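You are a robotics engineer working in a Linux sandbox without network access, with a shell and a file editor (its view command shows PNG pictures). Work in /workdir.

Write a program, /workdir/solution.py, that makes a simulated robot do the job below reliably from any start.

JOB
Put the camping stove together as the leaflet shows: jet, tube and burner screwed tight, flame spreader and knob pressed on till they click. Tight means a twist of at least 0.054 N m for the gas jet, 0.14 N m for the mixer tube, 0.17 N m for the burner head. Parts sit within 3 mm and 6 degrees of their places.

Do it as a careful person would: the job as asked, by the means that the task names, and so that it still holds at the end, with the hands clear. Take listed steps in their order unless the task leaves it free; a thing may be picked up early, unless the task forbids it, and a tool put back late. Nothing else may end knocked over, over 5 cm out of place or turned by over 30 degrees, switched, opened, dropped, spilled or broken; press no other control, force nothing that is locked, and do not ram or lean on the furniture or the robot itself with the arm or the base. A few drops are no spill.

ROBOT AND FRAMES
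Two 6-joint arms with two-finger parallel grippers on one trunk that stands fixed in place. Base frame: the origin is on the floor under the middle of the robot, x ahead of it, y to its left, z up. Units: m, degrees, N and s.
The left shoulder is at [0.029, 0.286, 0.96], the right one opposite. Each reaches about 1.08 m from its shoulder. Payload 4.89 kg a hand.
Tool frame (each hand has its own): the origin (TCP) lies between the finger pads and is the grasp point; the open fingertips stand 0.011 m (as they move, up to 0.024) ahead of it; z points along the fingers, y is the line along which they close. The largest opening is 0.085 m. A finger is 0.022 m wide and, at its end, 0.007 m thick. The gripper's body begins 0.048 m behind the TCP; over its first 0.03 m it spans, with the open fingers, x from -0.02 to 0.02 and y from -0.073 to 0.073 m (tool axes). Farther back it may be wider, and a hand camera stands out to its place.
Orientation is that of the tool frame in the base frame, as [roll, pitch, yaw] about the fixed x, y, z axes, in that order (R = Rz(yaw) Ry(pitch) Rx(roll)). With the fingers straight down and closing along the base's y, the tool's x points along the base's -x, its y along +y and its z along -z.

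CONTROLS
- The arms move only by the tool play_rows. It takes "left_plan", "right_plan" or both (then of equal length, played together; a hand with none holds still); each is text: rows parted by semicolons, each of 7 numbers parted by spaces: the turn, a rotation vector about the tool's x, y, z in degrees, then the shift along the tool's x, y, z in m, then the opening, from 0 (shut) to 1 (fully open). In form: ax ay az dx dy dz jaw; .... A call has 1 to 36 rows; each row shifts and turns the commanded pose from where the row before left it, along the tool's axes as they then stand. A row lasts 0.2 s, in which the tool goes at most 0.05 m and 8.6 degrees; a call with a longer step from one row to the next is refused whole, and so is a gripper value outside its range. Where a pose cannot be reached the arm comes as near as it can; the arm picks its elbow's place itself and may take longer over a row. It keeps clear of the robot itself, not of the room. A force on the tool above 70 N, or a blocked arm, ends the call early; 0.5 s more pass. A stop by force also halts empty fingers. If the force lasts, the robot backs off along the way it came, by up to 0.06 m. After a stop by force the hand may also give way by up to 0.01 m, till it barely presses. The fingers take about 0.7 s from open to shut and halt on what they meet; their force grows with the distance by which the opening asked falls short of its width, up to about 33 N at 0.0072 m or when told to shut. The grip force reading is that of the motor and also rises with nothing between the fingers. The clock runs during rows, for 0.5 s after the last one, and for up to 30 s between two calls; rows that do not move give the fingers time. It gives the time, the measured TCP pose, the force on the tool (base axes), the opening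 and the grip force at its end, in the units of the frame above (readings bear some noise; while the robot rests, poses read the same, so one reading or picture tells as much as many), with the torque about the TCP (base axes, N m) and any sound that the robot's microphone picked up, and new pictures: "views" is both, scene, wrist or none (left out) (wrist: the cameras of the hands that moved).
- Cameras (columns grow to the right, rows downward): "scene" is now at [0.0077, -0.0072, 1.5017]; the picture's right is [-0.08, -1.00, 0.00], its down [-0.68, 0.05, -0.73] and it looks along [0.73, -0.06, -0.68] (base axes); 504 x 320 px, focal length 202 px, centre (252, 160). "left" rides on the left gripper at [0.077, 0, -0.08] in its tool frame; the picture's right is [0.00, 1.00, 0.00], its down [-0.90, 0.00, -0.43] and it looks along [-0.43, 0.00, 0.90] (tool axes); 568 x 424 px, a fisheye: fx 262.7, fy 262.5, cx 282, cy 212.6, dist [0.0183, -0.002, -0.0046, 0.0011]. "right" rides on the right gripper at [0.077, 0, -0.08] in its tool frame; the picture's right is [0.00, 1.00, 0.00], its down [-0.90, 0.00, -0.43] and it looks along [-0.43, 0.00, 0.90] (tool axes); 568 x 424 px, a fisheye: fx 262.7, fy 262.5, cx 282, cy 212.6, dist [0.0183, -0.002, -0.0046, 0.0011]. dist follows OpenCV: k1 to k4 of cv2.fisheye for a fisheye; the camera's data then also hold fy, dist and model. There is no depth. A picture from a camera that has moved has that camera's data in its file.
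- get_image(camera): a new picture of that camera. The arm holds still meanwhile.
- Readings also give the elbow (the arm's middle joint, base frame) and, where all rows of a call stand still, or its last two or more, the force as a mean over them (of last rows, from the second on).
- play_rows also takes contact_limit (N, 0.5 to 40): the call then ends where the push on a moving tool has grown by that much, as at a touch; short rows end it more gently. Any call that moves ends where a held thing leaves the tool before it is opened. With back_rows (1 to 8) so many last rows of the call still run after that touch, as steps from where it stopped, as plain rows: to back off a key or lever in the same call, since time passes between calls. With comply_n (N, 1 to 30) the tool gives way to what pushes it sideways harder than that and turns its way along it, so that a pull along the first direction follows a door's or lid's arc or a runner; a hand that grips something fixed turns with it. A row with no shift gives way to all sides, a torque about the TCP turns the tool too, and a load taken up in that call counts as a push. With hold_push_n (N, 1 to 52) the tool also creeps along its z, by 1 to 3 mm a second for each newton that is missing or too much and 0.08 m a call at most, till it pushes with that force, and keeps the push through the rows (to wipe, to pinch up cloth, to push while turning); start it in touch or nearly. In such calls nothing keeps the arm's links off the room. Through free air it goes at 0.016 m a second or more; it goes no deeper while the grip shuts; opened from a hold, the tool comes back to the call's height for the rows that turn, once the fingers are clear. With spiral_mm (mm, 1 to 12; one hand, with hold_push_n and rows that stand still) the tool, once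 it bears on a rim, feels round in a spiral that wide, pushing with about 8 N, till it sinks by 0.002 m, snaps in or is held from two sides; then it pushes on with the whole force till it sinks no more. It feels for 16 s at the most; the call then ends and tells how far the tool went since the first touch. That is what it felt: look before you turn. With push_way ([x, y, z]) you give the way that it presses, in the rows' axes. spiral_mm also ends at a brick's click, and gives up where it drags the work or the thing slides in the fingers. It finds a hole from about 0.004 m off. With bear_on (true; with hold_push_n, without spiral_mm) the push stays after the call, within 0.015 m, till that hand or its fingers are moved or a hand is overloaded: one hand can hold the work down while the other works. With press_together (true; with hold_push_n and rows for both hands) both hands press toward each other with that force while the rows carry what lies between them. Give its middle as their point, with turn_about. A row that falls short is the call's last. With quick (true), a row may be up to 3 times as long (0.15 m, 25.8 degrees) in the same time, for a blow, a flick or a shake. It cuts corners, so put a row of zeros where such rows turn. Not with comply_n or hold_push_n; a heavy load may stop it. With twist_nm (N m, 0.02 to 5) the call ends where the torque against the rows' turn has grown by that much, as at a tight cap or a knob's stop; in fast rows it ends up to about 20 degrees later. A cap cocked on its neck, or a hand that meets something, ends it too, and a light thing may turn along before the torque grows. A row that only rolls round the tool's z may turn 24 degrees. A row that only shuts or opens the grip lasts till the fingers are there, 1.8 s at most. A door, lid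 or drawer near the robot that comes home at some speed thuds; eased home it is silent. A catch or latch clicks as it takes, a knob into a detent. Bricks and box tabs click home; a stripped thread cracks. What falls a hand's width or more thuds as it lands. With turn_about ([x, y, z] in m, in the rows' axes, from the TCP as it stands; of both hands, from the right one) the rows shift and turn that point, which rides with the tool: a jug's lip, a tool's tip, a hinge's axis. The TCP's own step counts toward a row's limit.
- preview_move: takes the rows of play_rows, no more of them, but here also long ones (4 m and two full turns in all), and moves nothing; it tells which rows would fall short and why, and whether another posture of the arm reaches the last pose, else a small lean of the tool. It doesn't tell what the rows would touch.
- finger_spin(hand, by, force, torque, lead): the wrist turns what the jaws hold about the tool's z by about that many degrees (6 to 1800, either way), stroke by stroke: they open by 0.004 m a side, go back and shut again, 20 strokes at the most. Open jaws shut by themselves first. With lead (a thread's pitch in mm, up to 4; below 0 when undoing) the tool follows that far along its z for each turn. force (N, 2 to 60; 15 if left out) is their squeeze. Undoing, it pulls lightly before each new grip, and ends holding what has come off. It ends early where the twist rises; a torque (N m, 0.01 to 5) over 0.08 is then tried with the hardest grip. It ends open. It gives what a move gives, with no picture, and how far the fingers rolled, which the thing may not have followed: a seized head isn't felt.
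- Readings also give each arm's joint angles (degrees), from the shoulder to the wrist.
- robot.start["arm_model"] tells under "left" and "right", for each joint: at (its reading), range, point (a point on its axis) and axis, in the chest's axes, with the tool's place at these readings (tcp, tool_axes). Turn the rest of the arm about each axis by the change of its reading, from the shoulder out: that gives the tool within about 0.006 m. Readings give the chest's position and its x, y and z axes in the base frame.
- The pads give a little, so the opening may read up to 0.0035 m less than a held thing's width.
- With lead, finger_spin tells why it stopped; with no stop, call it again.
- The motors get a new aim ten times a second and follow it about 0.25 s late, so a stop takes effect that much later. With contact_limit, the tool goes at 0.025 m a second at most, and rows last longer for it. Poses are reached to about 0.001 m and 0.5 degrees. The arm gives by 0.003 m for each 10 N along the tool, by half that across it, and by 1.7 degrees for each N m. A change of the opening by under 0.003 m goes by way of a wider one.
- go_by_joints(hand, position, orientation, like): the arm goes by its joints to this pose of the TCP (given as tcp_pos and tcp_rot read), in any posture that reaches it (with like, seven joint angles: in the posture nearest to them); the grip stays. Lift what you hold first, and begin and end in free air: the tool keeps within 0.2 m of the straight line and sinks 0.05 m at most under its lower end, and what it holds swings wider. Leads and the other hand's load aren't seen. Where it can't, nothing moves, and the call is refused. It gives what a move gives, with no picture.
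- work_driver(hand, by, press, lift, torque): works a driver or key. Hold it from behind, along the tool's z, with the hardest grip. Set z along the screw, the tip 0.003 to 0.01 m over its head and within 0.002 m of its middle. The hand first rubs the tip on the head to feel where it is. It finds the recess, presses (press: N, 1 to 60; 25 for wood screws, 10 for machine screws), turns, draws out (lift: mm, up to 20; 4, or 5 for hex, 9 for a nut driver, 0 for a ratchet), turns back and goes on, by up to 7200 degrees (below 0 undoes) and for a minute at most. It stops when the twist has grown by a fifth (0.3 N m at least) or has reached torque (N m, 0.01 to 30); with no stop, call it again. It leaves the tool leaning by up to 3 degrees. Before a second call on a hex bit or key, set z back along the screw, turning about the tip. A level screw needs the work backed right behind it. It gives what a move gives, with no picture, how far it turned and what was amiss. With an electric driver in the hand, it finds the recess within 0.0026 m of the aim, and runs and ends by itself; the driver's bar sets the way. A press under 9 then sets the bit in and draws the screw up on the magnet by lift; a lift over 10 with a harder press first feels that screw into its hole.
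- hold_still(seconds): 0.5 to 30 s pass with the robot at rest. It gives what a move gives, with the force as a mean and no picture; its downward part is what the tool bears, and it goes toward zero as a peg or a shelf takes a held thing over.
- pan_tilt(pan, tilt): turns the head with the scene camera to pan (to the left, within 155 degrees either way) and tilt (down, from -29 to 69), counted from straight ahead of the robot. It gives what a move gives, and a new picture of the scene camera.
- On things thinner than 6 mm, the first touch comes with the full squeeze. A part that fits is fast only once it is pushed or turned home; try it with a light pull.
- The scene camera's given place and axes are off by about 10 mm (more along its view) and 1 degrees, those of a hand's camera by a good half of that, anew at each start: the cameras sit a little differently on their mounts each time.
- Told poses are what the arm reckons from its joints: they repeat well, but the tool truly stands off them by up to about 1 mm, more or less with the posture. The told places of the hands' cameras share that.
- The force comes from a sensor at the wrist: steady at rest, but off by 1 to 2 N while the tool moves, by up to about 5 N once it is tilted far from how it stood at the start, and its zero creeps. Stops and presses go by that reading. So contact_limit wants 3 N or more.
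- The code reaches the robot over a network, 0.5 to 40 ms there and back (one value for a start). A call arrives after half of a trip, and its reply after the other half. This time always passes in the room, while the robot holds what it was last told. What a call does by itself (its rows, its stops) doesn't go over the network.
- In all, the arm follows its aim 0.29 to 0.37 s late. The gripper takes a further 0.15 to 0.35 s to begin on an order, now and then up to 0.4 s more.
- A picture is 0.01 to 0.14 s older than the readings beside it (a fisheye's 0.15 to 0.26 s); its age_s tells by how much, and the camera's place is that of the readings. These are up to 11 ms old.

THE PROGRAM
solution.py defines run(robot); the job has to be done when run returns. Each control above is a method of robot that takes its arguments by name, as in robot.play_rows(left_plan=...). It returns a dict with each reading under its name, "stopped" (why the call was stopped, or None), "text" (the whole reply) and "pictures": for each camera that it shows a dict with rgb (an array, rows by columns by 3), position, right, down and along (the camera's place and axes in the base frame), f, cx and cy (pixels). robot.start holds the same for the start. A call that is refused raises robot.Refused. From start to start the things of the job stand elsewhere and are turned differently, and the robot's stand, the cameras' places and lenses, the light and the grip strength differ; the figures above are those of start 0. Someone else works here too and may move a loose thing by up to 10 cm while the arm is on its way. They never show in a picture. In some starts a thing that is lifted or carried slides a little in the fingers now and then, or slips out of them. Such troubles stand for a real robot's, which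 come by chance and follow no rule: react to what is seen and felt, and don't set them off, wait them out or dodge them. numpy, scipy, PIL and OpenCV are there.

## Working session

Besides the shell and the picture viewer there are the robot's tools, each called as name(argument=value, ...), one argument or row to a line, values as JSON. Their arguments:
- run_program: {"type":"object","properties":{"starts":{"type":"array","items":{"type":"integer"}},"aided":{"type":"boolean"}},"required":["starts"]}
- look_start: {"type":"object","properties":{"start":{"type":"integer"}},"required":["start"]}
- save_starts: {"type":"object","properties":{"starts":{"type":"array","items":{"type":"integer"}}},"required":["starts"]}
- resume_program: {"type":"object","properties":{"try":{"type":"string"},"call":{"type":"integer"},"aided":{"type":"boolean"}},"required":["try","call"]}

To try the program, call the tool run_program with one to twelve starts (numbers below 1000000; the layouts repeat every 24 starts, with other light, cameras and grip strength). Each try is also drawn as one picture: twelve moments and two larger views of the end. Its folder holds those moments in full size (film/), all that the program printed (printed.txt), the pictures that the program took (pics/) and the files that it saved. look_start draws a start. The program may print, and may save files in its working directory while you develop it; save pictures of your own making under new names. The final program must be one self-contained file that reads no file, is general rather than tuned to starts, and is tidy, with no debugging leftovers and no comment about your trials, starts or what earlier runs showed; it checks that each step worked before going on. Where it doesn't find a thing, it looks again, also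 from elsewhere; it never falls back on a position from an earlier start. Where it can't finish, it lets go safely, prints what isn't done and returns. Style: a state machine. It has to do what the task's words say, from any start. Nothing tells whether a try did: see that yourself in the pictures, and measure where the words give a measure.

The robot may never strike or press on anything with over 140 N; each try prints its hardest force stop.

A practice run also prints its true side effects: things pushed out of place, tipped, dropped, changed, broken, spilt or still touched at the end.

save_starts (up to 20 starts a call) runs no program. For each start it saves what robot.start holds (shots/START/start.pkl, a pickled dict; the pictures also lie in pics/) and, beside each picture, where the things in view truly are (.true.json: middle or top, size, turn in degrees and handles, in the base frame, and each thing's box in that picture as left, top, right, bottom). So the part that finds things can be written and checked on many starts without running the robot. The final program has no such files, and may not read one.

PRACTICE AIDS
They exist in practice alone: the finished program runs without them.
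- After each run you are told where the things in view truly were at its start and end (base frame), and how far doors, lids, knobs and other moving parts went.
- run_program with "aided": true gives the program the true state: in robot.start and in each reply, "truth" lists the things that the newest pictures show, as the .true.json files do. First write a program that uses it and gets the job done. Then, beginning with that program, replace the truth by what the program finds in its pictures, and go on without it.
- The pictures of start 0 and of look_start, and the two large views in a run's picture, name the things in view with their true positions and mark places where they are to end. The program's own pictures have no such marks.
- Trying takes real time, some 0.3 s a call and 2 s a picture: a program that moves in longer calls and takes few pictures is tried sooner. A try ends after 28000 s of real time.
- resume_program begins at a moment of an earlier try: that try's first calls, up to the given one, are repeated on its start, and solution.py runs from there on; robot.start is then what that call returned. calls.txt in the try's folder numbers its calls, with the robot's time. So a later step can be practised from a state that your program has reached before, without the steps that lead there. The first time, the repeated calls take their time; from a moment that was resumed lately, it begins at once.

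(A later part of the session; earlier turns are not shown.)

```bash
cd /workdir; ls dev runs | head -100; cat dev/job.py
```

```text
dev:
ba0.py
base0.py
build.sh
cam.py
debug.py
e1.py
e10.py
e2.py
e3.py
e4.py
e5.py
e5lib.py
e6.py
e7.py
e8.py
e9.py
ed.py
ex.sh
f1.py
f2.py
f3.py
f4.py
f5.py
f6.py
f7.py
f8.py
f9.py
he0.npy
head.py
job.py
kit.py
l.sh
lib.py
motion.py
plan.py
rec.py
ref
refcal.py
s1.py
s10.py
s2.py
s3.py
s4.py
s4p.py
s5.py
s6.py
s7.py
s8.py
s9.py
s9p.py
same.py
scr.py
see.py
shapes.py
sum.py
t1.py
t10.py
t2.py
t3.py
t3s.py
t4.py
t5.py
t6.py
t7.py
t8.py
t9.py
tp.py
view.py
w.py
zfix.py

runs:
002_start1
004_start0
005_start0
006_start0
007_start19
008_start19
009_start19
010_start19
011_start19
012_start19
013_start19
014_start11
014_start19
015_start0
015_start1
015_start2
015_start3
015_start4
015_start5
016_start10
016_start12
016_start13
016_start14
016_start15
016_start16
016_start17
016_start18


# ---------------------------------------------------------------- the job

STATIONS = ((0.80, 0.27), (0.80, 0.09)), ((0.68, 0.33), (0.68, 0.12)), ((0.87, 0.36), (0.84, 0.16))
STATION_HEIGHT = 0.945
PECKS = [np.zeros(3)] + [radius * MM * heading(way) for radius, count in ((0.9, 4), (1.7, 8), (2.6, 8))
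                         for way in (0, 180, 90, 270, 45, 225, 135, 315)[:count]]
MOST_SETBACKS, MOST_MOVES = 7, 12


class Job:
    """The state machine: each state is a method that returns the next one."""

    def __init__(self, robot):
        self.troubles = Trouble, robot.Refused, ValueError, cv2.error
        self.arms = [Arm(robot, 'left'), Arm(robot, 'right')]
        self.arm = self.arms[0]     # the arm at work
        self.bench = None
        self.move = None            # the move under way
        self.held = None            # the part in the hand, in the tool's frame
        self.touched = False        # whether the part of this step has been in the hand
        self.turned = 0             # how many degrees it has been screwed in
        self.tight = False
        self.setbacks = self.moves = self.sweeps = 0

    def run(self):
        state = self.begin
        while state:
            try:
                state = state()
            except self.troubles as trouble:
                print(f'{state.__name__}: {trouble}')
                self.setbacks += 1
                if state == self.finish:
                    break
                state = self.finish if self.setbacks > MOST_SETBACKS + 1 else self.recover
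        undone = [step.part.name for step in STEPS if not self.bench or step not in self.bench.done]
        print('Not done: ' + ', '.join(undone) if undone else 'The stove is put together.')

    @property
    def step(self):
        return STEPS[len(self.bench.done)]

    @property
    def fast(self):
        """Whether this step's part is screwed tight or has clicked."""
        return self.tight or self.step.clicks and any(arm.clicked for arm in self.arms)

    # ---- states

    def begin(self):
        for arm in self.arms:
            arm.move(arm.home)
        return self.survey

    def survey(self):
        """Looks over the whole table for the stove and the loose parts."""
        views = []
        for arm in self.arms:
            self.take_turn(arm)
            for (x, y), way in zip(STATIONS[self.sweeps % len(STATIONS)], (1, -1)):
                self.go(arm.posed(np.array([x, y * arm.sign - 0.03, STATION_HEIGHT]), -UP, -120 * way), FULL_OPENING)
                views += arm.look_round((-120 * way, 0, 120 * way))
        self.sweeps += 1
        self.bench = self.bench or first_sight(views, self.arms)
        self.bench.find_stove(views)
        close = self.look_at(self.place().middle) if self.touched else []
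        if self.step.part.round:
            self.bench.find_parts(views + close, self.step if self.touched else None)
        else:
            self.bench.find_supports(views + close)
        if close and self.is_seated(close):
            self.bench.loose[self.step] = self.place()
        return self.choose

    def choose(self):
        """Takes up the next step and picks the arm that looks at its part."""
        if len(self.bench.done) == len(STEPS):
            return self.finish
        if self.step not in self.bench.loose:
            raise Trouble(f'the {self.step.part.name} is not to be seen')
        if self.bench.is_placed(self.step):
            return self.check
        self.move = self.plan(self.arms, roughly=True)
        place = self.bench.loose[self.step].p
        nearer = min(self.arms, key=lambda arm: np.linalg.norm(arm.shoulder - place))
        self.take_turn(self.move.arm if self.move else nearer)
        return self.inspect

    def inspect(self):
        """Looks closely at the part and plans its move."""
        self.moves += 1
        if self.moves > MOST_MOVES:
            raise Trouble(f'no headway with the {self.step.part.name}')
        if not self.bench.refit(self.step, self.look_at(self.bench.loose[self.step].middle), self.setbacks):
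            raise Trouble(f'the {self.step.part.name} is no longer where it was')
        if self.bench.is_placed(self.step):
            return self.check
        self.move = self.plan(self.arms)
        if not self.move:
            raise Trouble(f'no way to take the {self.step.part.name}')
        if self.move.arm is not self.arm and self.moves > 1:
            self.move = self.plan([self.arm]) or self.move
        if self.move.arm is not self.arm:
            self.take_turn(self.move.arm)
            return self.inspect
        return self.pick

    def pick(self):
        """Takes the part and lifts it."""
        pick, arm = self.move.pick, self.arm
        self.go(hover(pick.at), pick.opening, rest=3)
        if not self.bench.still_there(pick.thing, arm.look()) and self.moves < MOST_MOVES / 2:
            return self.inspect
        self.forget_fastening()
        self.touched = True
        self.take(pick)
        drift = arm.pose().see(pick.at)
        self.held = pick.at.see(pick.thing).moved(drift.p * (1, 0, 1), turn_of(drift.R) * (0, 1, 0), np.zeros(3))
        arm.move(hover(arm.aim), step=0.008)
        self.check_grip(pick.thing.shape)
        return self.insert if self.move.socket else self.set_down

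    def set_down(self):
        """Leaves the part where it can be taken anew."""
        self.put(self.move.put)
        self.bench.loose[self.step] = self.move.put.thing
        return self.choose

    def insert(self):
        """Sets the part on its place on the stove, trying round about where it doesn't go on at once."""
        socket, bench, before = self.move.socket, self.bench, self.bench.stove
        put = self.peck(socket, lambda: self.move.put.shifted(before, bench.stove))
        self.let_go(put, (socket.rim - socket.loose) * MM)
        bench.loose[self.step] = put.thing
        return self.check if socket is self.step else self.choose

    def check(self):
        """Looks whether the part is on its place, and sees to it that it is fast."""
        step = self.step
        if not self.is_seated(self.look_at(self.place().middle)):
            raise Trouble(f'the {step.part.name} is not on its place')
        if not self.fast and (step.twist or step.clicks):
            return self.screw if step.twist else self.press
        self.bench.mark_done(step)
        self.forget_fastening()
        self.touched, self.setbacks, self.moves = False, 0, 0
        return self.choose

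    def screw(self):
        """Runs the part down its thread stroke by stroke, and tightens it."""
        step, bench = self.step, self.bench
        strokes = plan_strokes(bench.stove.carry(step.place(step.seat)), self.arms, bench.terrain(step), self.arm)
        if not strokes:
            raise Trouble(f'no way to turn the {step.part.name}')
        arm, start, stroke = strokes
        start = self.take_over(arm, start)
        centre, left_over = start.thing.p, (step.loose - step.seat) * MM
        self.go(hover(start.at), start.opening)
        while not self.tight:
            if self.turned > THREAD_TURN + 720 * (1 + self.setbacks):
                raise Trouble(f'the {step.part.name} does not get tight')
            at = start.at.moved(left_over * max(1 - self.turned / THREAD_TURN, 0) * UP)
            self.take(Stop(start.thing, at, start.opening))
            bears = self.stroke(step, centre, stroke)
            self.turned += arm.roll(arm.aim) - arm.roll(at)
            if bears and self.turned < THREAD_TURN / 3:
                raise Trouble(f'the {step.part.name} binds before it is home')
            self.tight = bears
            if not self.tight:
                arm.release(start.opening, 1.5 * MM)
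                arm.swing(arm.roll(at) - arm.roll(arm.aim), centre)
        self.let_go(start, 0, pressed=3 * MM)
        return self.check

    def press(self):
        """Takes hold of the part again and pushes it home."""
        step, bench = self.step, self.bench
        thing = bench.stove.carry(step.place(step.loose))
        move = plan_move(thing, [thing], self.arms, bench.terrain(step), self.arm)
        if not move:
            raise Trouble(f'no way to press the {step.part.name}')
        stop = self.take_over(move.arm, move.pick)
        self.go(hover(stop.at), stop.opening)
        self.take(stop)
        for push in (8, 16, 28):
            self.arm.follow([], rest=6, **self.arm.pushing(push))
            if self.fast:
                break
        self.let_go(stop, 0, pressed=push * 0.3 * MM)
        if not self.fast:
            raise Trouble(f'the {step.part.name} does not click')
        return self.check

    def recover(self):
        """Gets the hand empty and clear, then starts afresh from what is to be seen."""
        arm = self.arm
        arm.aim = arm.pose()
        holding, width = self.held, float(arm.read('width'))
        if self.bench:
            self.bench.mishaps.append(arm.aim)
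        if holding and arm.holds(holding.shape) and self.setbacks <= MOST_SETBACKS:
            arm.move(hover(arm.aim, 0.5), step=0.008)
            self.put(self.move.pick)
        elif self.bench:
            self.let_go(Stop(None, arm.aim, min(width + 0.008, FULL_OPENING)), 0.02)
        return self.finish if self.setbacks >= MOST_SETBACKS else self.survey

    def finish(self):
        self.go(self.arm.home, FULL_OPENING)

    # ---- what the states are made of

    def forget_fastening(self):
        self.turned, self.tight = 0, False
        for arm in self.arms:
            arm.clicked = False

    def take_turn(self, arm):
        """Sends the other arm out of the way."""
        if arm is not self.arm:
            self.go(self.arm.home, FULL_OPENING)
            self.arm = arm

    def take_over(self, arm, stop):
        """Gives an arm the work at a stop on the stove; gives that stop as the arm's own camera sees it."""
        before = self.bench.stove
        if arm is not self.arm:
            self.take_turn(arm)
            self.bench.refit_stove(self.look_at(stop.thing.middle))
        return stop.shifted(before, self.bench.stove)

    def go(self, goal, opening=None, rest=1):
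        """Takes the tool to a pose, over all that is in the way."""
        arm = self.arm
        if not self.bench:
            arm.opening = opening
            arm.move(goal, rest=rest)
        elif self.held:
            arm.follow(route(arm, goal, self.bench.terrain(self.step), self.held.shape.width, self.held, 0.022), rest)
            self.check_grip(self.held.shape)
        else:
            poses = route(arm, goal, self.bench.terrain(), max(opening, arm.opening))
            arm.follow(poses, rest, opening=opening)

    def look_at(self, point):
        """Pictures of a place from three sides."""
        arm = self.arm
        rolls = np.array([-120, 0, 120]) * (1 if arm.roll(arm.aim) < 0 else -1)
        at = viewpoint(arm, point, self.bench.terrain())
        if not at:
            raise Trouble('no way to look there')
        self.go(arm.posed(at.p, at.axis, rolls[0]), FULL_OPENING)
        return arm.look_round(rolls)

    def place(self):
        """Where this step's part should be by now, once it is on the stove."""
        step = self.step
        return self.bench.stove.carry(step.place(step.seat if self.fast else (step.seat + step.loose) / 2))

    def is_seated(self, views):
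        self.bench.refit_stove(views)
        return self.bench.is_seated(self.step, self.place(), views, self.setbacks)

    def plan(self, arms, roughly=False):
        """The next move of this step's part: onto the stove, or else to where it can be taken better."""
        bench, step = self.bench, self.step
        if step.part is SUPPORT:
            return (choose_support if roughly else plan_support)(bench, step, arms, self.arm)
        thing, goal, terrain = bench.loose[step], bench.stove.carry(step.place(step.loose)), bench.terrain(step)
        move = plan_move(thing, [goal], arms, terrain, self.arm)
        if move:
            move.socket = step
        if roughly or move and move.cost < FAIR_COST:
            return move
        return plan_set_down(thing, goal, arms, terrain, self.arm, move.cost if move else np.inf) or move

    def take(self, stop):
        """Lowers the open fingers round a part and shuts them."""
        arm, part = self.arm, stop.thing.shape
        if np.linalg.norm(arm.aim.p - stop.at.p) > HOVER / 2:
            arm.settle(hover(stop.at, 0.8))
            arm.feel(arm.aim.moved(stop.at.p - hover(stop.at, 0.8).p), force=7)
        else:
            arm.settle(stop.at)
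        if np.linalg.norm(arm.pose().p - stop.at.p) > 2.5 * MM:
            raise Trouble(f'something is in the way at the {part.name}')
        if part is FALLEN_SUPPORT:
            arm.feel(hover(stop.at, -0.1), force=4)
        arm.grip(max(part.width - part.squeeze, 0))
        self.check_grip(part)

    def check_grip(self, part):
        if not self.arm.holds(part):
            raise Trouble(f'the {part.name} is not in the hand')

    def holding_at(self, put, rise):
        """The tool's pose that has the held part a height over its goal."""
        part = put.at.carry(self.held)
        turn = np.degrees(np.cross(part.axis, put.thing.axis))
        return put.at.moved(put.thing.p - part.p + rise * UP, turn, part.p)

    def height_over(self, put):
        return self.arm.pose().carry(self.held).p[2] - put.thing.p[2]

    def lower(self, put, rise, offset=0, aimed=np.inf):
        """Lowers the held part onto its goal, and on while it gives but is higher than aimed; gives the push on it."""
        arm = self.arm
        arm.settle(self.holding_at(put, rise).moved(offset), self.held.p)
        idle, height = arm.read('wrist_force'), np.inf
        for force in (5, 8, 8, 8):
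            arm.feel(arm.aim.moved(-(self.height_over(put) + 4 * MM) * UP), force)
            self.check_grip(self.held.shape)
            before, height = height, self.height_over(put)
            if height < aimed or height > before - 1.5 * MM:
                break
        return arm.read('wrist_force') - idle

    def put(self, stop):
        """Sets the held part down on the table, or a support in its holder."""
        self.go(self.holding_at(stop, HOVER))
        if stop.thing.shape is SUPPORT:
            self.peck(STEPS[-1], lambda: stop)
        else:
            self.lower(stop, 0.02)
            if self.height_over(stop) > 0.012:
                raise Trouble(f'something is under the {self.held.shape.name}')
        self.let_go(stop, 0)

    def line_up(self, put, rise):
        """Brings the held part a height over its goal, and looks how it sits in the hand and where the stove is."""
        arm, bench = self.arm, self.bench
        over, views = self.holding_at(put, rise), []
        for at in (other_side(arm, over, self.held, bench.terrain(self.step)), over):
            self.go(at, rest=3)
            views.append(arm.look())
        self.held = in_hand(self.held, views)
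        for view in views:
            view.mask(view.hand.carry(self.held))
        if np.linalg.norm((put.thing.p - bench.stove.p)[:2]) < 0.09:
            bench.refit_stove(views)

    def peck(self, socket, aim):
        """Lowers the held part into the place that `aim` gives.

        Where it sticks, it is tried again the way it was pushed, or else round about.
        """
        rise, depth = (socket.rim - socket.loose + 3) * MM, (socket.stuck - socket.loose) * MM
        offsets, pushed = list(PECKS), False
        for count in range(len(PECKS) + 8):
            if count % 5 == 0:
                self.line_up(aim(), rise + 9 * MM)
                put, inside = aim(), depth - 3 * MM
                if socket.part in (JET, SUPPORT):
                    rim = self.feel_rim(put, rise + 9 * MM)
                    rise, inside = max(rise, rim + 3 * MM), rim - depth / 2
            offset = offset + 0.6 * MM * unit(push * (1, 1, 0)) if pushed else offsets.pop(0)
            push = self.lower(put, rise, offset, inside)
            if self.height_over(put) < inside:
                return put
            pushed = np.hypot(*push[:2]) > 1.2 and count % 5 < 4
            self.rise_to(put, rise)
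            if not offsets:
                break
        raise Trouble(f'the {self.held.shape.name} does not go in')

    def feel_rim(self, put, rise):
        """The height at which the held part touches beside its hole, however it may have slid in the fingers."""
        heights = []
        for side in (5 * MM, -5 * MM):
            self.lower(put, rise, side * self.arm.aim.R[:, 1])
            heights.append(self.height_over(put))
            self.rise_to(put, max(rise, heights[-1] + 3 * MM))
        if max(heights) < 0:
            raise Trouble(f'the {self.held.shape.name} sits askew in the hand')
        return max(heights)

    def rise_to(self, put, rise):
        self.arm.move(self.arm.aim.moved((rise - self.height_over(put)) * UP), step=0.01, rest=0)

    def let_go(self, stop, clear, pressed=MM):
        """Opens the fingers and draws them up, past a height over the place."""
        arm, held, self.held = self.arm, self.held, None
        arm.release(stop.opening, pressed)
        if held and held.shape is FALLEN_SUPPORT:
            arm.move(arm.aim.moved(-0.02 * arm.aim.axis), step=0.012, rest=0)
        arm.move(hover(arm.aim, max(1, clear / HOVER + 0.3)), step=0.012)

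    def stroke(self, step, centre, degrees):
        """Turns the gripped part: fast till it bears, then bit by bit. Tells whether it is tight."""
        arm = self.arm
        idle, end = arm.twist(centre), arm.roll(arm.aim) + degrees
        while end - arm.roll(arm.aim) > 4:
            if not arm.swing(end - arm.roll(arm.aim), centre, twist_nm=min(step.twist / 2, 0.08), **arm.pushing(4)):
                break
            for count in range(int((end - arm.roll(arm.aim)) / 3)):
                arm.swing(3, centre, rest=2, **arm.pushing(4 + 50 * step.twist))
                if arm.twist(centre) - idle > step.twist:
                    return True
                if count > 7 and arm.twist(centre) - idle < step.twist / 2:
                    break
        return False


def run(robot):
    Job(robot).run()
```

```bash
cd /workdir; cat dev/plan.py
```

```text
# ---------------------------------------------------------------- planning

HOVER = 0.035
STEEPEST = 66
FAIR_COST = 10


@cache
def hand_points(*openings):
    """Points on the fingertips, on the fingers and on the rest of the hand, over these openings (mm)."""
    ends, fingers = [], []
    for opening in openings:
        skin = np.vstack([piece.skin(3 * MM) for piece in gripper_pieces(opening)[:2]])
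        near_end = skin[:, 2] > finger_reach(opening * MM) - MM
        ends.append(skin[near_end])
        fingers.append(skin[~near_end][::2])
    rest = [piece.skin(10 * MM) for piece in (WRIST, *gripper_pieces(max(openings))[2:])]
    return np.vstack(ends), np.vstack(fingers), np.vstack(rest)


class Terrain:
    """The heights of all that stands on the table, widened by various margins."""

    CORNER, SIZE = np.array([0.4, -0.7]), np.array([1000, 1400])

    def __init__(self, board, things, mishaps):
        self.board, self.mishaps = board, mishaps
        heights = np.full(self.SIZE, board.p[2] - BOARD_THICKNESS, np.float32)
        outline = board.world(lifted(np.array(box(-1, 1, -1, 1)) * BOARD_HALF, 0))
        cv2.fillConvexPoly(heights, np.column_stack(self.cells(outline)[::-1]), board.p[2])
        for thing in things:
            points = thing.skin(3 * MM if thing.shape is LEAFLET else MM)
            np.maximum.at(heights, self.cells(points), points[:, 2])
        self.bare = cv2.morphologyEx(heights, cv2.MORPH_CLOSE, disc(2)) + 0.0004
        self.snug = cv2.dilate(self.bare, disc(1)) + 0.0004
        self.close = cv2.dilate(self.snug, disc(1)) + 0.0004
        self.ample = cv2.dilate(self.close, disc(6)) + 0.003
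        self.wide = np.kron(cv2.dilate(self.ample[::10, ::10], disc(6)), np.ones((10, 10), np.float32))

    def cells(self, points):
        cells = np.clip(np.int32((points[..., :2] - self.CORNER) / MM + 0.5), 0, self.SIZE - 1)
        return cells[..., 0], cells[..., 1]

    def over(self, heights, at, points):
        """How high the lowest of some points of the tool is over the heights, for one pose or many."""
        points = points @ np.swapaxes(at.R, -1, -2) + at.p[..., None, :]
        return np.min(points[..., 2] - heights[self.cells(points)], axis=-1, initial=np.inf)

    def is_open(self, points):
        """Whether there is just the bare board round all of some points."""
        return np.all(np.abs(self.ample[self.cells(points)] - self.board.p[2] - 0.004) < MM, axis=-1)

    def over_wrist(self, arm, at):
        joints = arm.wrist_joints(at)
        return np.min(joints[..., 2] - self.wide[self.cells(joints)], axis=0) - 0.07

    def within(self, arm, at):
        """Whether the forearm stays over the table or within the robot's breadth: there may be a wall beside them."""
        return arm.sign * arm.wrist_joints(at)[2, ..., 1] < max(arm.sign * self.board.p[1] + 0.55, 0.5)

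    def headroom(self, arm, at, opening, load=None):
        """How far the arm's end, with its load, could sink before it comes near anything."""
        points = [*hand_points(round(opening / MM)), *([load.skin(4 * MM)] if load else [])]
        return np.minimum(self.over(self.ample, at, np.vstack(points)), self.over_wrist(arm, at))


def axis_grasps(part):
    """Ways to take a part with its axis between the pads, after their costs."""
    tip, (low, high) = finger_reach(part.width), part.band
    line = along(low * UP, high * UP, 0.5 * MM)
    skin = part.skin(2 * MM)
    wider = skin[np.abs(skin[:, 1]) > part.width / 2 + 0.6 * MM]
    shifts = np.array(list(product((0, -3, 3, -6, 6, -9, 9, -11.5, 11.5), (-6, -4.5, -3, -2, -1, 0, 1, 2, 4, 6)))) * MM
    for lean in (*range(-170, -60, 10), *range(-60, 61, 4), *range(70, 181, 10)):
        R = spin(lean, 'y') @ np.diag([-1, 1, -1])
        for aside, deeper in shifts:
            at = pose((low + high) / 2 * UP - R @ (aside, 0, tip - (high - low) / 2 - deeper), R)
            on_line, on_wider = at.local(line), at.local(wider)
            within = np.minimum(0.011 - np.abs(on_line[:, 0]), tip - on_line[:, 2])
            held = np.mean(ramp(within, 0, 0.0002 + 0.002 * abs(R[2, 0])))
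            blocked = np.any((np.abs(on_wider[:, 0]) < 0.012) & (on_wider[:, 2] < tip + MM))
            if held * (high - low) > 0.003 and not blocked:
                cost = 3 * (1 - held) + abs(aside) / 0.008 + abs(deeper) / 0.015 + min(abs(lean), 60) / 40
                for turn in (0,) if part.round else (0, 180):
                    yield cost, at.moved(turn=turn * UP, about=0)


def edge_grasps(part):
    """Ways to pinch the leg of a fallen support edge to edge with the corners of the pads, after their costs."""
    heights = np.linspace(*part.band, 6)
    for face, side, lean, height, depth in product((1, -1), (1, -1), range(-30, 56, 5), heights, (0, 2, 4)):
        y, z = np.array([side, 0, 0]), spin(face * lean, 'x') @ (0, -face, 0)
        R = np.column_stack([np.cross(y, z), y, z])
        corner = (-0.011 * np.sign(face * R[1, 0]), 0, finger_reach(part.width))
        cost = 1 - depth / 4 + abs(lean) / 40 + abs(height - 0.055) / 0.05
        yield cost, pose((-2 * MM, -face * depth * MM, height) - R @ corner, R)


@cache
def grasps(part):
    """The costs of the ways to take a part, and the tool's poses for them in the part's frame."""
    costs, poses = zip(*(edge_grasps if part is FALLEN_SUPPORT else axis_grasps)(part))
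    return np.array(costs), pose([at.p for at in poses], np.array([at.R for at in poses]))


def approach(at):
    """The way up between the pads."""
    return unit(UP - at.R[..., 1] * at.R[..., 2:, 1])


def hover(at, share=1):
    return pose(at.p + share * HOVER * approach(at), at.R)


def poses_round(thing, grasp):
    """The tool's poses for grasps, all round a thing."""
    turns = thing.R @ spin(np.arange(0, 360, 10 if thing.shape.round else 360))
    return pose(thing.p + np.einsum('tij,...j->...ti', turns, grasp.p), turns @ grasp.R[..., None, :, :])


def strain(arm, poses, terrain):
    """What poses cost an arm; infinite where it can't take them."""
    costs = np.full(poses.p.shape[:-1], np.inf)
    steep = angle_between(poses.axis, -UP) < STEEPEST
    at = poses[steep]
    slack, roll = np.minimum(arm.slack(at) - 0.004, arm.slack(hover(at))), np.abs(arm.roll(at))
    other_hand = arm.home.p[:2] * (1, -1)
    apart = np.minimum(*(np.linalg.norm(p[:, :2] - other_hand, axis=1) for p in (at.p, arm.wrist(at.p, at.axis)[0])))
    tilt = angle_between(at.axis, -UP)
    cost = tilt / 60 + (tilt / 50) ** 4 + np.abs(at.R[:, 2, 1]) * 2 + roll / 1000 + 0.3 * ramp(slack, 0.03, 0.005)
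    for mishap in terrain.mishaps:
        alike = np.einsum('nij,ij->n', at.R, mishap.R) > 2.7
        cost += 3 * alike * (np.linalg.norm(at.p - mishap.p, axis=1) < 0.06)
    clear = (apart > 0.3) & (terrain.over_wrist(arm, at) > 0) & terrain.within(arm, at)
    costs[steep] = np.where(clear & (slack > 0.005) & (roll < arm.MOST_ROLL), cost, np.inf)
    return costs


def crowding(part, poses, strains, terrain):
    """Adds to the strains of poses what the surroundings cost; also gives how wide the fingers may open at each."""
    def clear(chosen, room, tight, wide):
        ends, fingers, rest = hand_points(round(part.width / MM), round((part.width + 2 * room) / MM))
        for heights, points in ((tight, ends), (wide, rest), (tight, fingers)):
            for share in (0, 0.4):
                if len(chosen):
                    chosen = chosen[terrain.over(heights, hover(poses[chosen], share), points) > 0]
        return chosen

    costs, openings = np.full(len(strains), np.inf), np.zeros(len(strains))
    possible = clear(np.flatnonzero(np.isfinite(strains)), 0.002, terrain.bare, terrain.bare)
    costs[possible], openings[possible] = strains[possible] + 5, part.width + 0.004
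    for room, penalty, tight, wide in ((0.006, 0, terrain.close, terrain.ample),
                                       (0.003, 0.5, terrain.close, terrain.ample),
                                       (0.003, 2, terrain.snug, terrain.close)):
        free = clear(possible, room, tight, wide)
        costs[free], openings[free] = strains[free] + penalty, part.width + 2 * room
        possible = np.setdiff1d(possible, free)
    return costs, openings


@dataclass
class Stop:
    """Where a thing is at one end of a move, the tool's pose there, and how wide the fingers may open."""

    thing: Thing
    at: Thing
    opening: float

    def shifted(self, before, now):
        """The stop as it is now, when it goes with something that was taken to be elsewhere before."""
        return Stop(now.carry(before.see(self.thing)), now.carry(before.see(self.at)), self.opening)


@dataclass
class Move:
    """A way to take a thing to a goal; `socket` is the step whose place on the stove the goal is, if any."""

    cost: float
    arm: Arm
    pick: Stop
    put: Stop
    socket: Step = None


def plan_move(thing, goals, arms, terrain, favourite=None):
    """The best move of a thing to one of the goals, or None."""
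    part, best = thing.shape, None
    costs, grasp = grasps(part)
    picks = poses_round(thing, grasp)
    for arm in arms:
        pick_strains = strain(arm, picks, terrain)
        for goal in goals:
            puts = poses_round(goal, grasp)
            put_strains = strain(arm, puts, terrain)
            fixed = costs + 0.3 * (arm is not favourite)
            bounds = fixed + pick_strains.min(axis=1) + put_strains.min(axis=1)
            for k in np.argsort(bounds):
                if bounds[k] >= (best.cost - 0.05 if best else np.inf):
                    break
                pick_costs, pick_openings = crowding(part, picks[k], pick_strains[k], terrain)
                if np.isinf(pick_costs.min()):
                    continue
                put_costs, put_openings = crowding(part, puts[k], put_strains[k], terrain)
                totals = fixed[k] + pick_costs[:, None] + put_costs
                i, j = np.unravel_index(totals.argmin(), totals.shape)
                if totals[i, j] < (best.cost if best else np.inf):
                    pick, put = Stop(thing, picks[k, i], pick_openings[i]), Stop(goal, puts[k, j], put_openings[j])
                    best = Move(totals[i, j], arm, pick, put)
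    return best


def free_spots(part, terrain, near, arms):
    """Places on the board with room for a part and the fingers; those close by and easy for both arms come first."""
    board = terrain.board
    spots = board.world(lifted(np.mgrid[-0.1:0.101:0.02, -0.22:0.221:0.02].reshape(2, -1).T, 0))
    rings = np.vstack([(part.span + 0.012) * share * heading(np.arange(0, 360, 15)) for share in (0.25, 0.5, 0.75, 1)])
    spots = spots[terrain.is_open(spots[:, None] + rings)]
    reach = np.min([arm.slack(arm.posed(spots + 0.06 * UP, -UP, 0)) for arm in arms], axis=0)
    neighbours = terrain.wide[terrain.cells(spots)] - board.p[2]
    cost = 4 * np.maximum(0.02 - reach, 0) + np.linalg.norm(spots - near, axis=1) + 2 * neighbours
    chosen = []
    for spot in spots[np.argsort(cost)]:
        if all(np.linalg.norm(spot - other) > 0.07 for other in chosen):
            chosen.append(spot)
    return chosen[:4]


def plan_by_way_of(thing, stands, goals, arms, terrain, favourite):
    """The first of two moves that take a thing to a stand and on to a goal, at the cost of the harder one; or None."""
    options = []
    for stand in stands:
        second = plan_move(stand, goals, arms, terrain)
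        first = second and plan_move(thing, [stand], arms, terrain, favourite)
        if first:
            options.append((-first.cost - second.cost, replace(first, cost=max(first.cost, second.cost))))
    return best_of(options)[1]


def plan_set_down(thing, goal, arms, terrain, favourite, most):
    """A move that stands a round part on the board, or lays it there, and costs less than `most` with what follows."""
    part = thing.shape
    for spot in free_spots(part, terrain, thing.p, arms):
        upright, lying = resting(part, spot), [resting(part, spot, part.lying, way) for way in range(0, 360, 60)]
        options = [plan_by_way_of(thing, [upright], [goal], arms, terrain, favourite)]
        if not options[0] or options[0].cost > FAIR_COST:
            options.append(plan_by_way_of(thing, lying, [goal if part is JET else upright], arms, terrain, favourite))
        move = min(filter(None, options), key=lambda option: option.cost, default=None)
        if move and move.cost < most - 1:
            return move
    return None


def plan_laying(thing, goals, arms, terrain, favourite):
    """A move that lays a fallen support where it can be taken to one of the goals, or None."""
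    board = terrain.board
    spots = board.world(lifted(np.mgrid[-0.08:0.081:0.04, -0.2:0.201:0.04].reshape(2, -1).T, 0))
    places = [laid_flat(thing, spot, way) for spot in spots for way in range(0, 360, 30)]
    places = [place for place in places if terrain.is_open(place.skin(4 * MM))]
    return plan_by_way_of(thing, places[::len(places) // 40 + 1], goals, arms, terrain, favourite)


def plan_support(bench, step, arms, favourite):
    """The next move of a support: into its slot, or else to where the hand can take it another way."""
    thing, goal, terrain = bench.loose[step], bench.stove.carry(step.place(step.loose)), bench.terrain(step)
    if move := plan_move(thing, [goal], arms, terrain, favourite):
        return replace(move, socket=step)
    stands = {bench.stove.carry(later.place(later.loose)): later for later in STEPS[STEPS.index(step) + 1:]}
    stands |= {holder.moved(turn=turn * UP): None for holder in bench.holders for turn in (0, 180)}
    others = [other for other in bench.loose.values() if other is not thing]
    free = [stand for stand in stands if all(np.linalg.norm(other.p - stand.p) > 0.01 for other in others)]
    if move := plan_by_way_of(thing, free, [goal], arms, terrain, favourite):
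        return replace(move, socket=stands[move.put.thing], cost=move.cost + FAIR_COST)
    if thing.shape is FALLEN_SUPPORT:
        move = (plan_move(thing, free, arms, terrain, favourite)
                or plan_laying(thing, [goal, *free], arms, terrain, favourite))
    return move and replace(move, socket=stands.get(move.put.thing), cost=move.cost + 2 * FAIR_COST)


def choose_support(bench, step, arms, favourite):
    """Gives a step the support that is easiest to bring, or one that is already on the stove; gives its next move."""
    options, loose = [], bench.loose
    for owner in loose:
        bench.loose = loose | {step: loose[owner], owner: loose[step]}
        if move := plan_support(bench, step, arms, favourite):
            on_stove = np.linalg.norm(loose[owner].p - bench.stove.p) < 0.07
            options.append((FAIR_COST * on_stove - move.cost, bench.loose, move))
    _, bench.loose, move = max(options, key=lambda option: option[0], default=(0, loose, None))
    return move


def plan_strokes(thing, arms, terrain, favourite):
    """For screwing in a standing part: the arm, where a stroke starts and how many degrees it lasts; or None."""
    best = np.inf, None
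    costs, grasp = grasps(thing.shape)
    poses = poses_round(thing, grasp)
    for arm in arms:
        strains = strain(arm, poses, terrain)
        fixed = costs + 0.3 * (arm is not favourite)
        bounds = fixed + strains.min(axis=1) + 0.5
        for k in np.argsort(bounds):
            if bounds[k] >= best[0]:
                break
            (cost, openings), rolls = crowding(thing.shape, poses[k], strains[k], terrain), arm.roll(poses[k])
            for first in np.flatnonzero(np.isfinite(cost)):
                ahead = (first - np.arange(31)) % 36
                count = np.argmin(np.append(np.isfinite(cost[ahead]) & (rolls[ahead] >= rolls[first]), False))
                stroke = (count - 1) // 6 * 60
                total = fixed[k] + cost[ahead[:count]].mean() + 120 / stroke if stroke else np.inf
                if total < best[0]:
                    best = total, (arm, Stop(thing, poses[k, first], openings[ahead[:count]].min()), stroke)
    return best[1]


def viewpoint(arm, point, terrain):
    """A pose from which the open hand can roll round with its camera on a point, or None."""
    for way in (bearing(point - arm.shoulder), 60 * arm.sign):
        options = []
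        for lean in range(0, 50, 6):
            z = spin(way) @ spin(-lean, 'y') @ -UP
            for back in np.arange(0.07, 0.22, 0.015):
                at = arm.posed(point - back * z, z, np.arange(-120, 121, 20))
                reached = arm.slack(at).min() > 0.012 and terrain.within(arm, at).all()
                if reached and terrain.headroom(arm, at, FULL_OPENING).min() > 0.012:
                    options.append((-back - 0.0015 * lean, at[6]))
                    break
        if options:
            return best_of(options)[1]
    return None


def other_side(arm, at, load, terrain):
    """A pose for a second look: the wrist rolled far round, and raised as its load needs."""
    side = arm.posed(at.p, at.axis, arm.roll(at) - np.copysign(140, arm.roll(at)))
    side = side.moved(max(0.008 - terrain.headroom(arm, side, load.shape.width, load), 0) * UP)
    return side if arm.slack(side) > 0.003 else at


def route(arm, goal, terrain, opening, load=None, step=0.035):
    """Poses that lead to a goal, passing low over what is in the way and leaning the tool where the arm is short."""
    line = [arm.aim, *arm.line(arm.aim, goal, 0.012)]
    p, z, rolls = map(np.array, zip(*[(at.p, at.axis, arm.roll(at)) for at in line]))
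    gone = np.cumsum([0, *(np.linalg.norm(np.diff(p[:, :2], axis=0), axis=1) + np.abs(np.diff(rolls)) * 0.001)])
    for _ in range(4):
        lack = np.maximum(0.014 - terrain.headroom(arm, arm.posed(p, z, rolls), opening, load), 0)
        slope = 0.7 * np.maximum(np.abs(gone - gone[:, None]) - 0.025, 0)
        p[:, 2] = np.maximum(p[:, 2], np.max(np.where(lack > 0, p[:, 2] + lack, 0) - slope, axis=1))
        for _ in range(3):
            short = np.maximum(0.004 - arm.slack(arm.posed(p, z, rolls)), 0)
            z = unit(z + (short / arm.WRIST_TO_TCP)[:, None] * heading(bearing(p - arm.shoulder)))
    corners = [arm.posed(*corner) for corner in zip(p, z, rolls)]
    poses = arm.line(arm.aim, corners[0], 0.02)
    for corner, after in zip(corners[1:], [*corners[2:], None]):
        if not after or not within_a_row(poses[-1], after, step):
            poses += arm.line(poses[-1], corner, step)
    return poses + poses[-1:] + arm.line(poses[-1], goal, 0.02)
```

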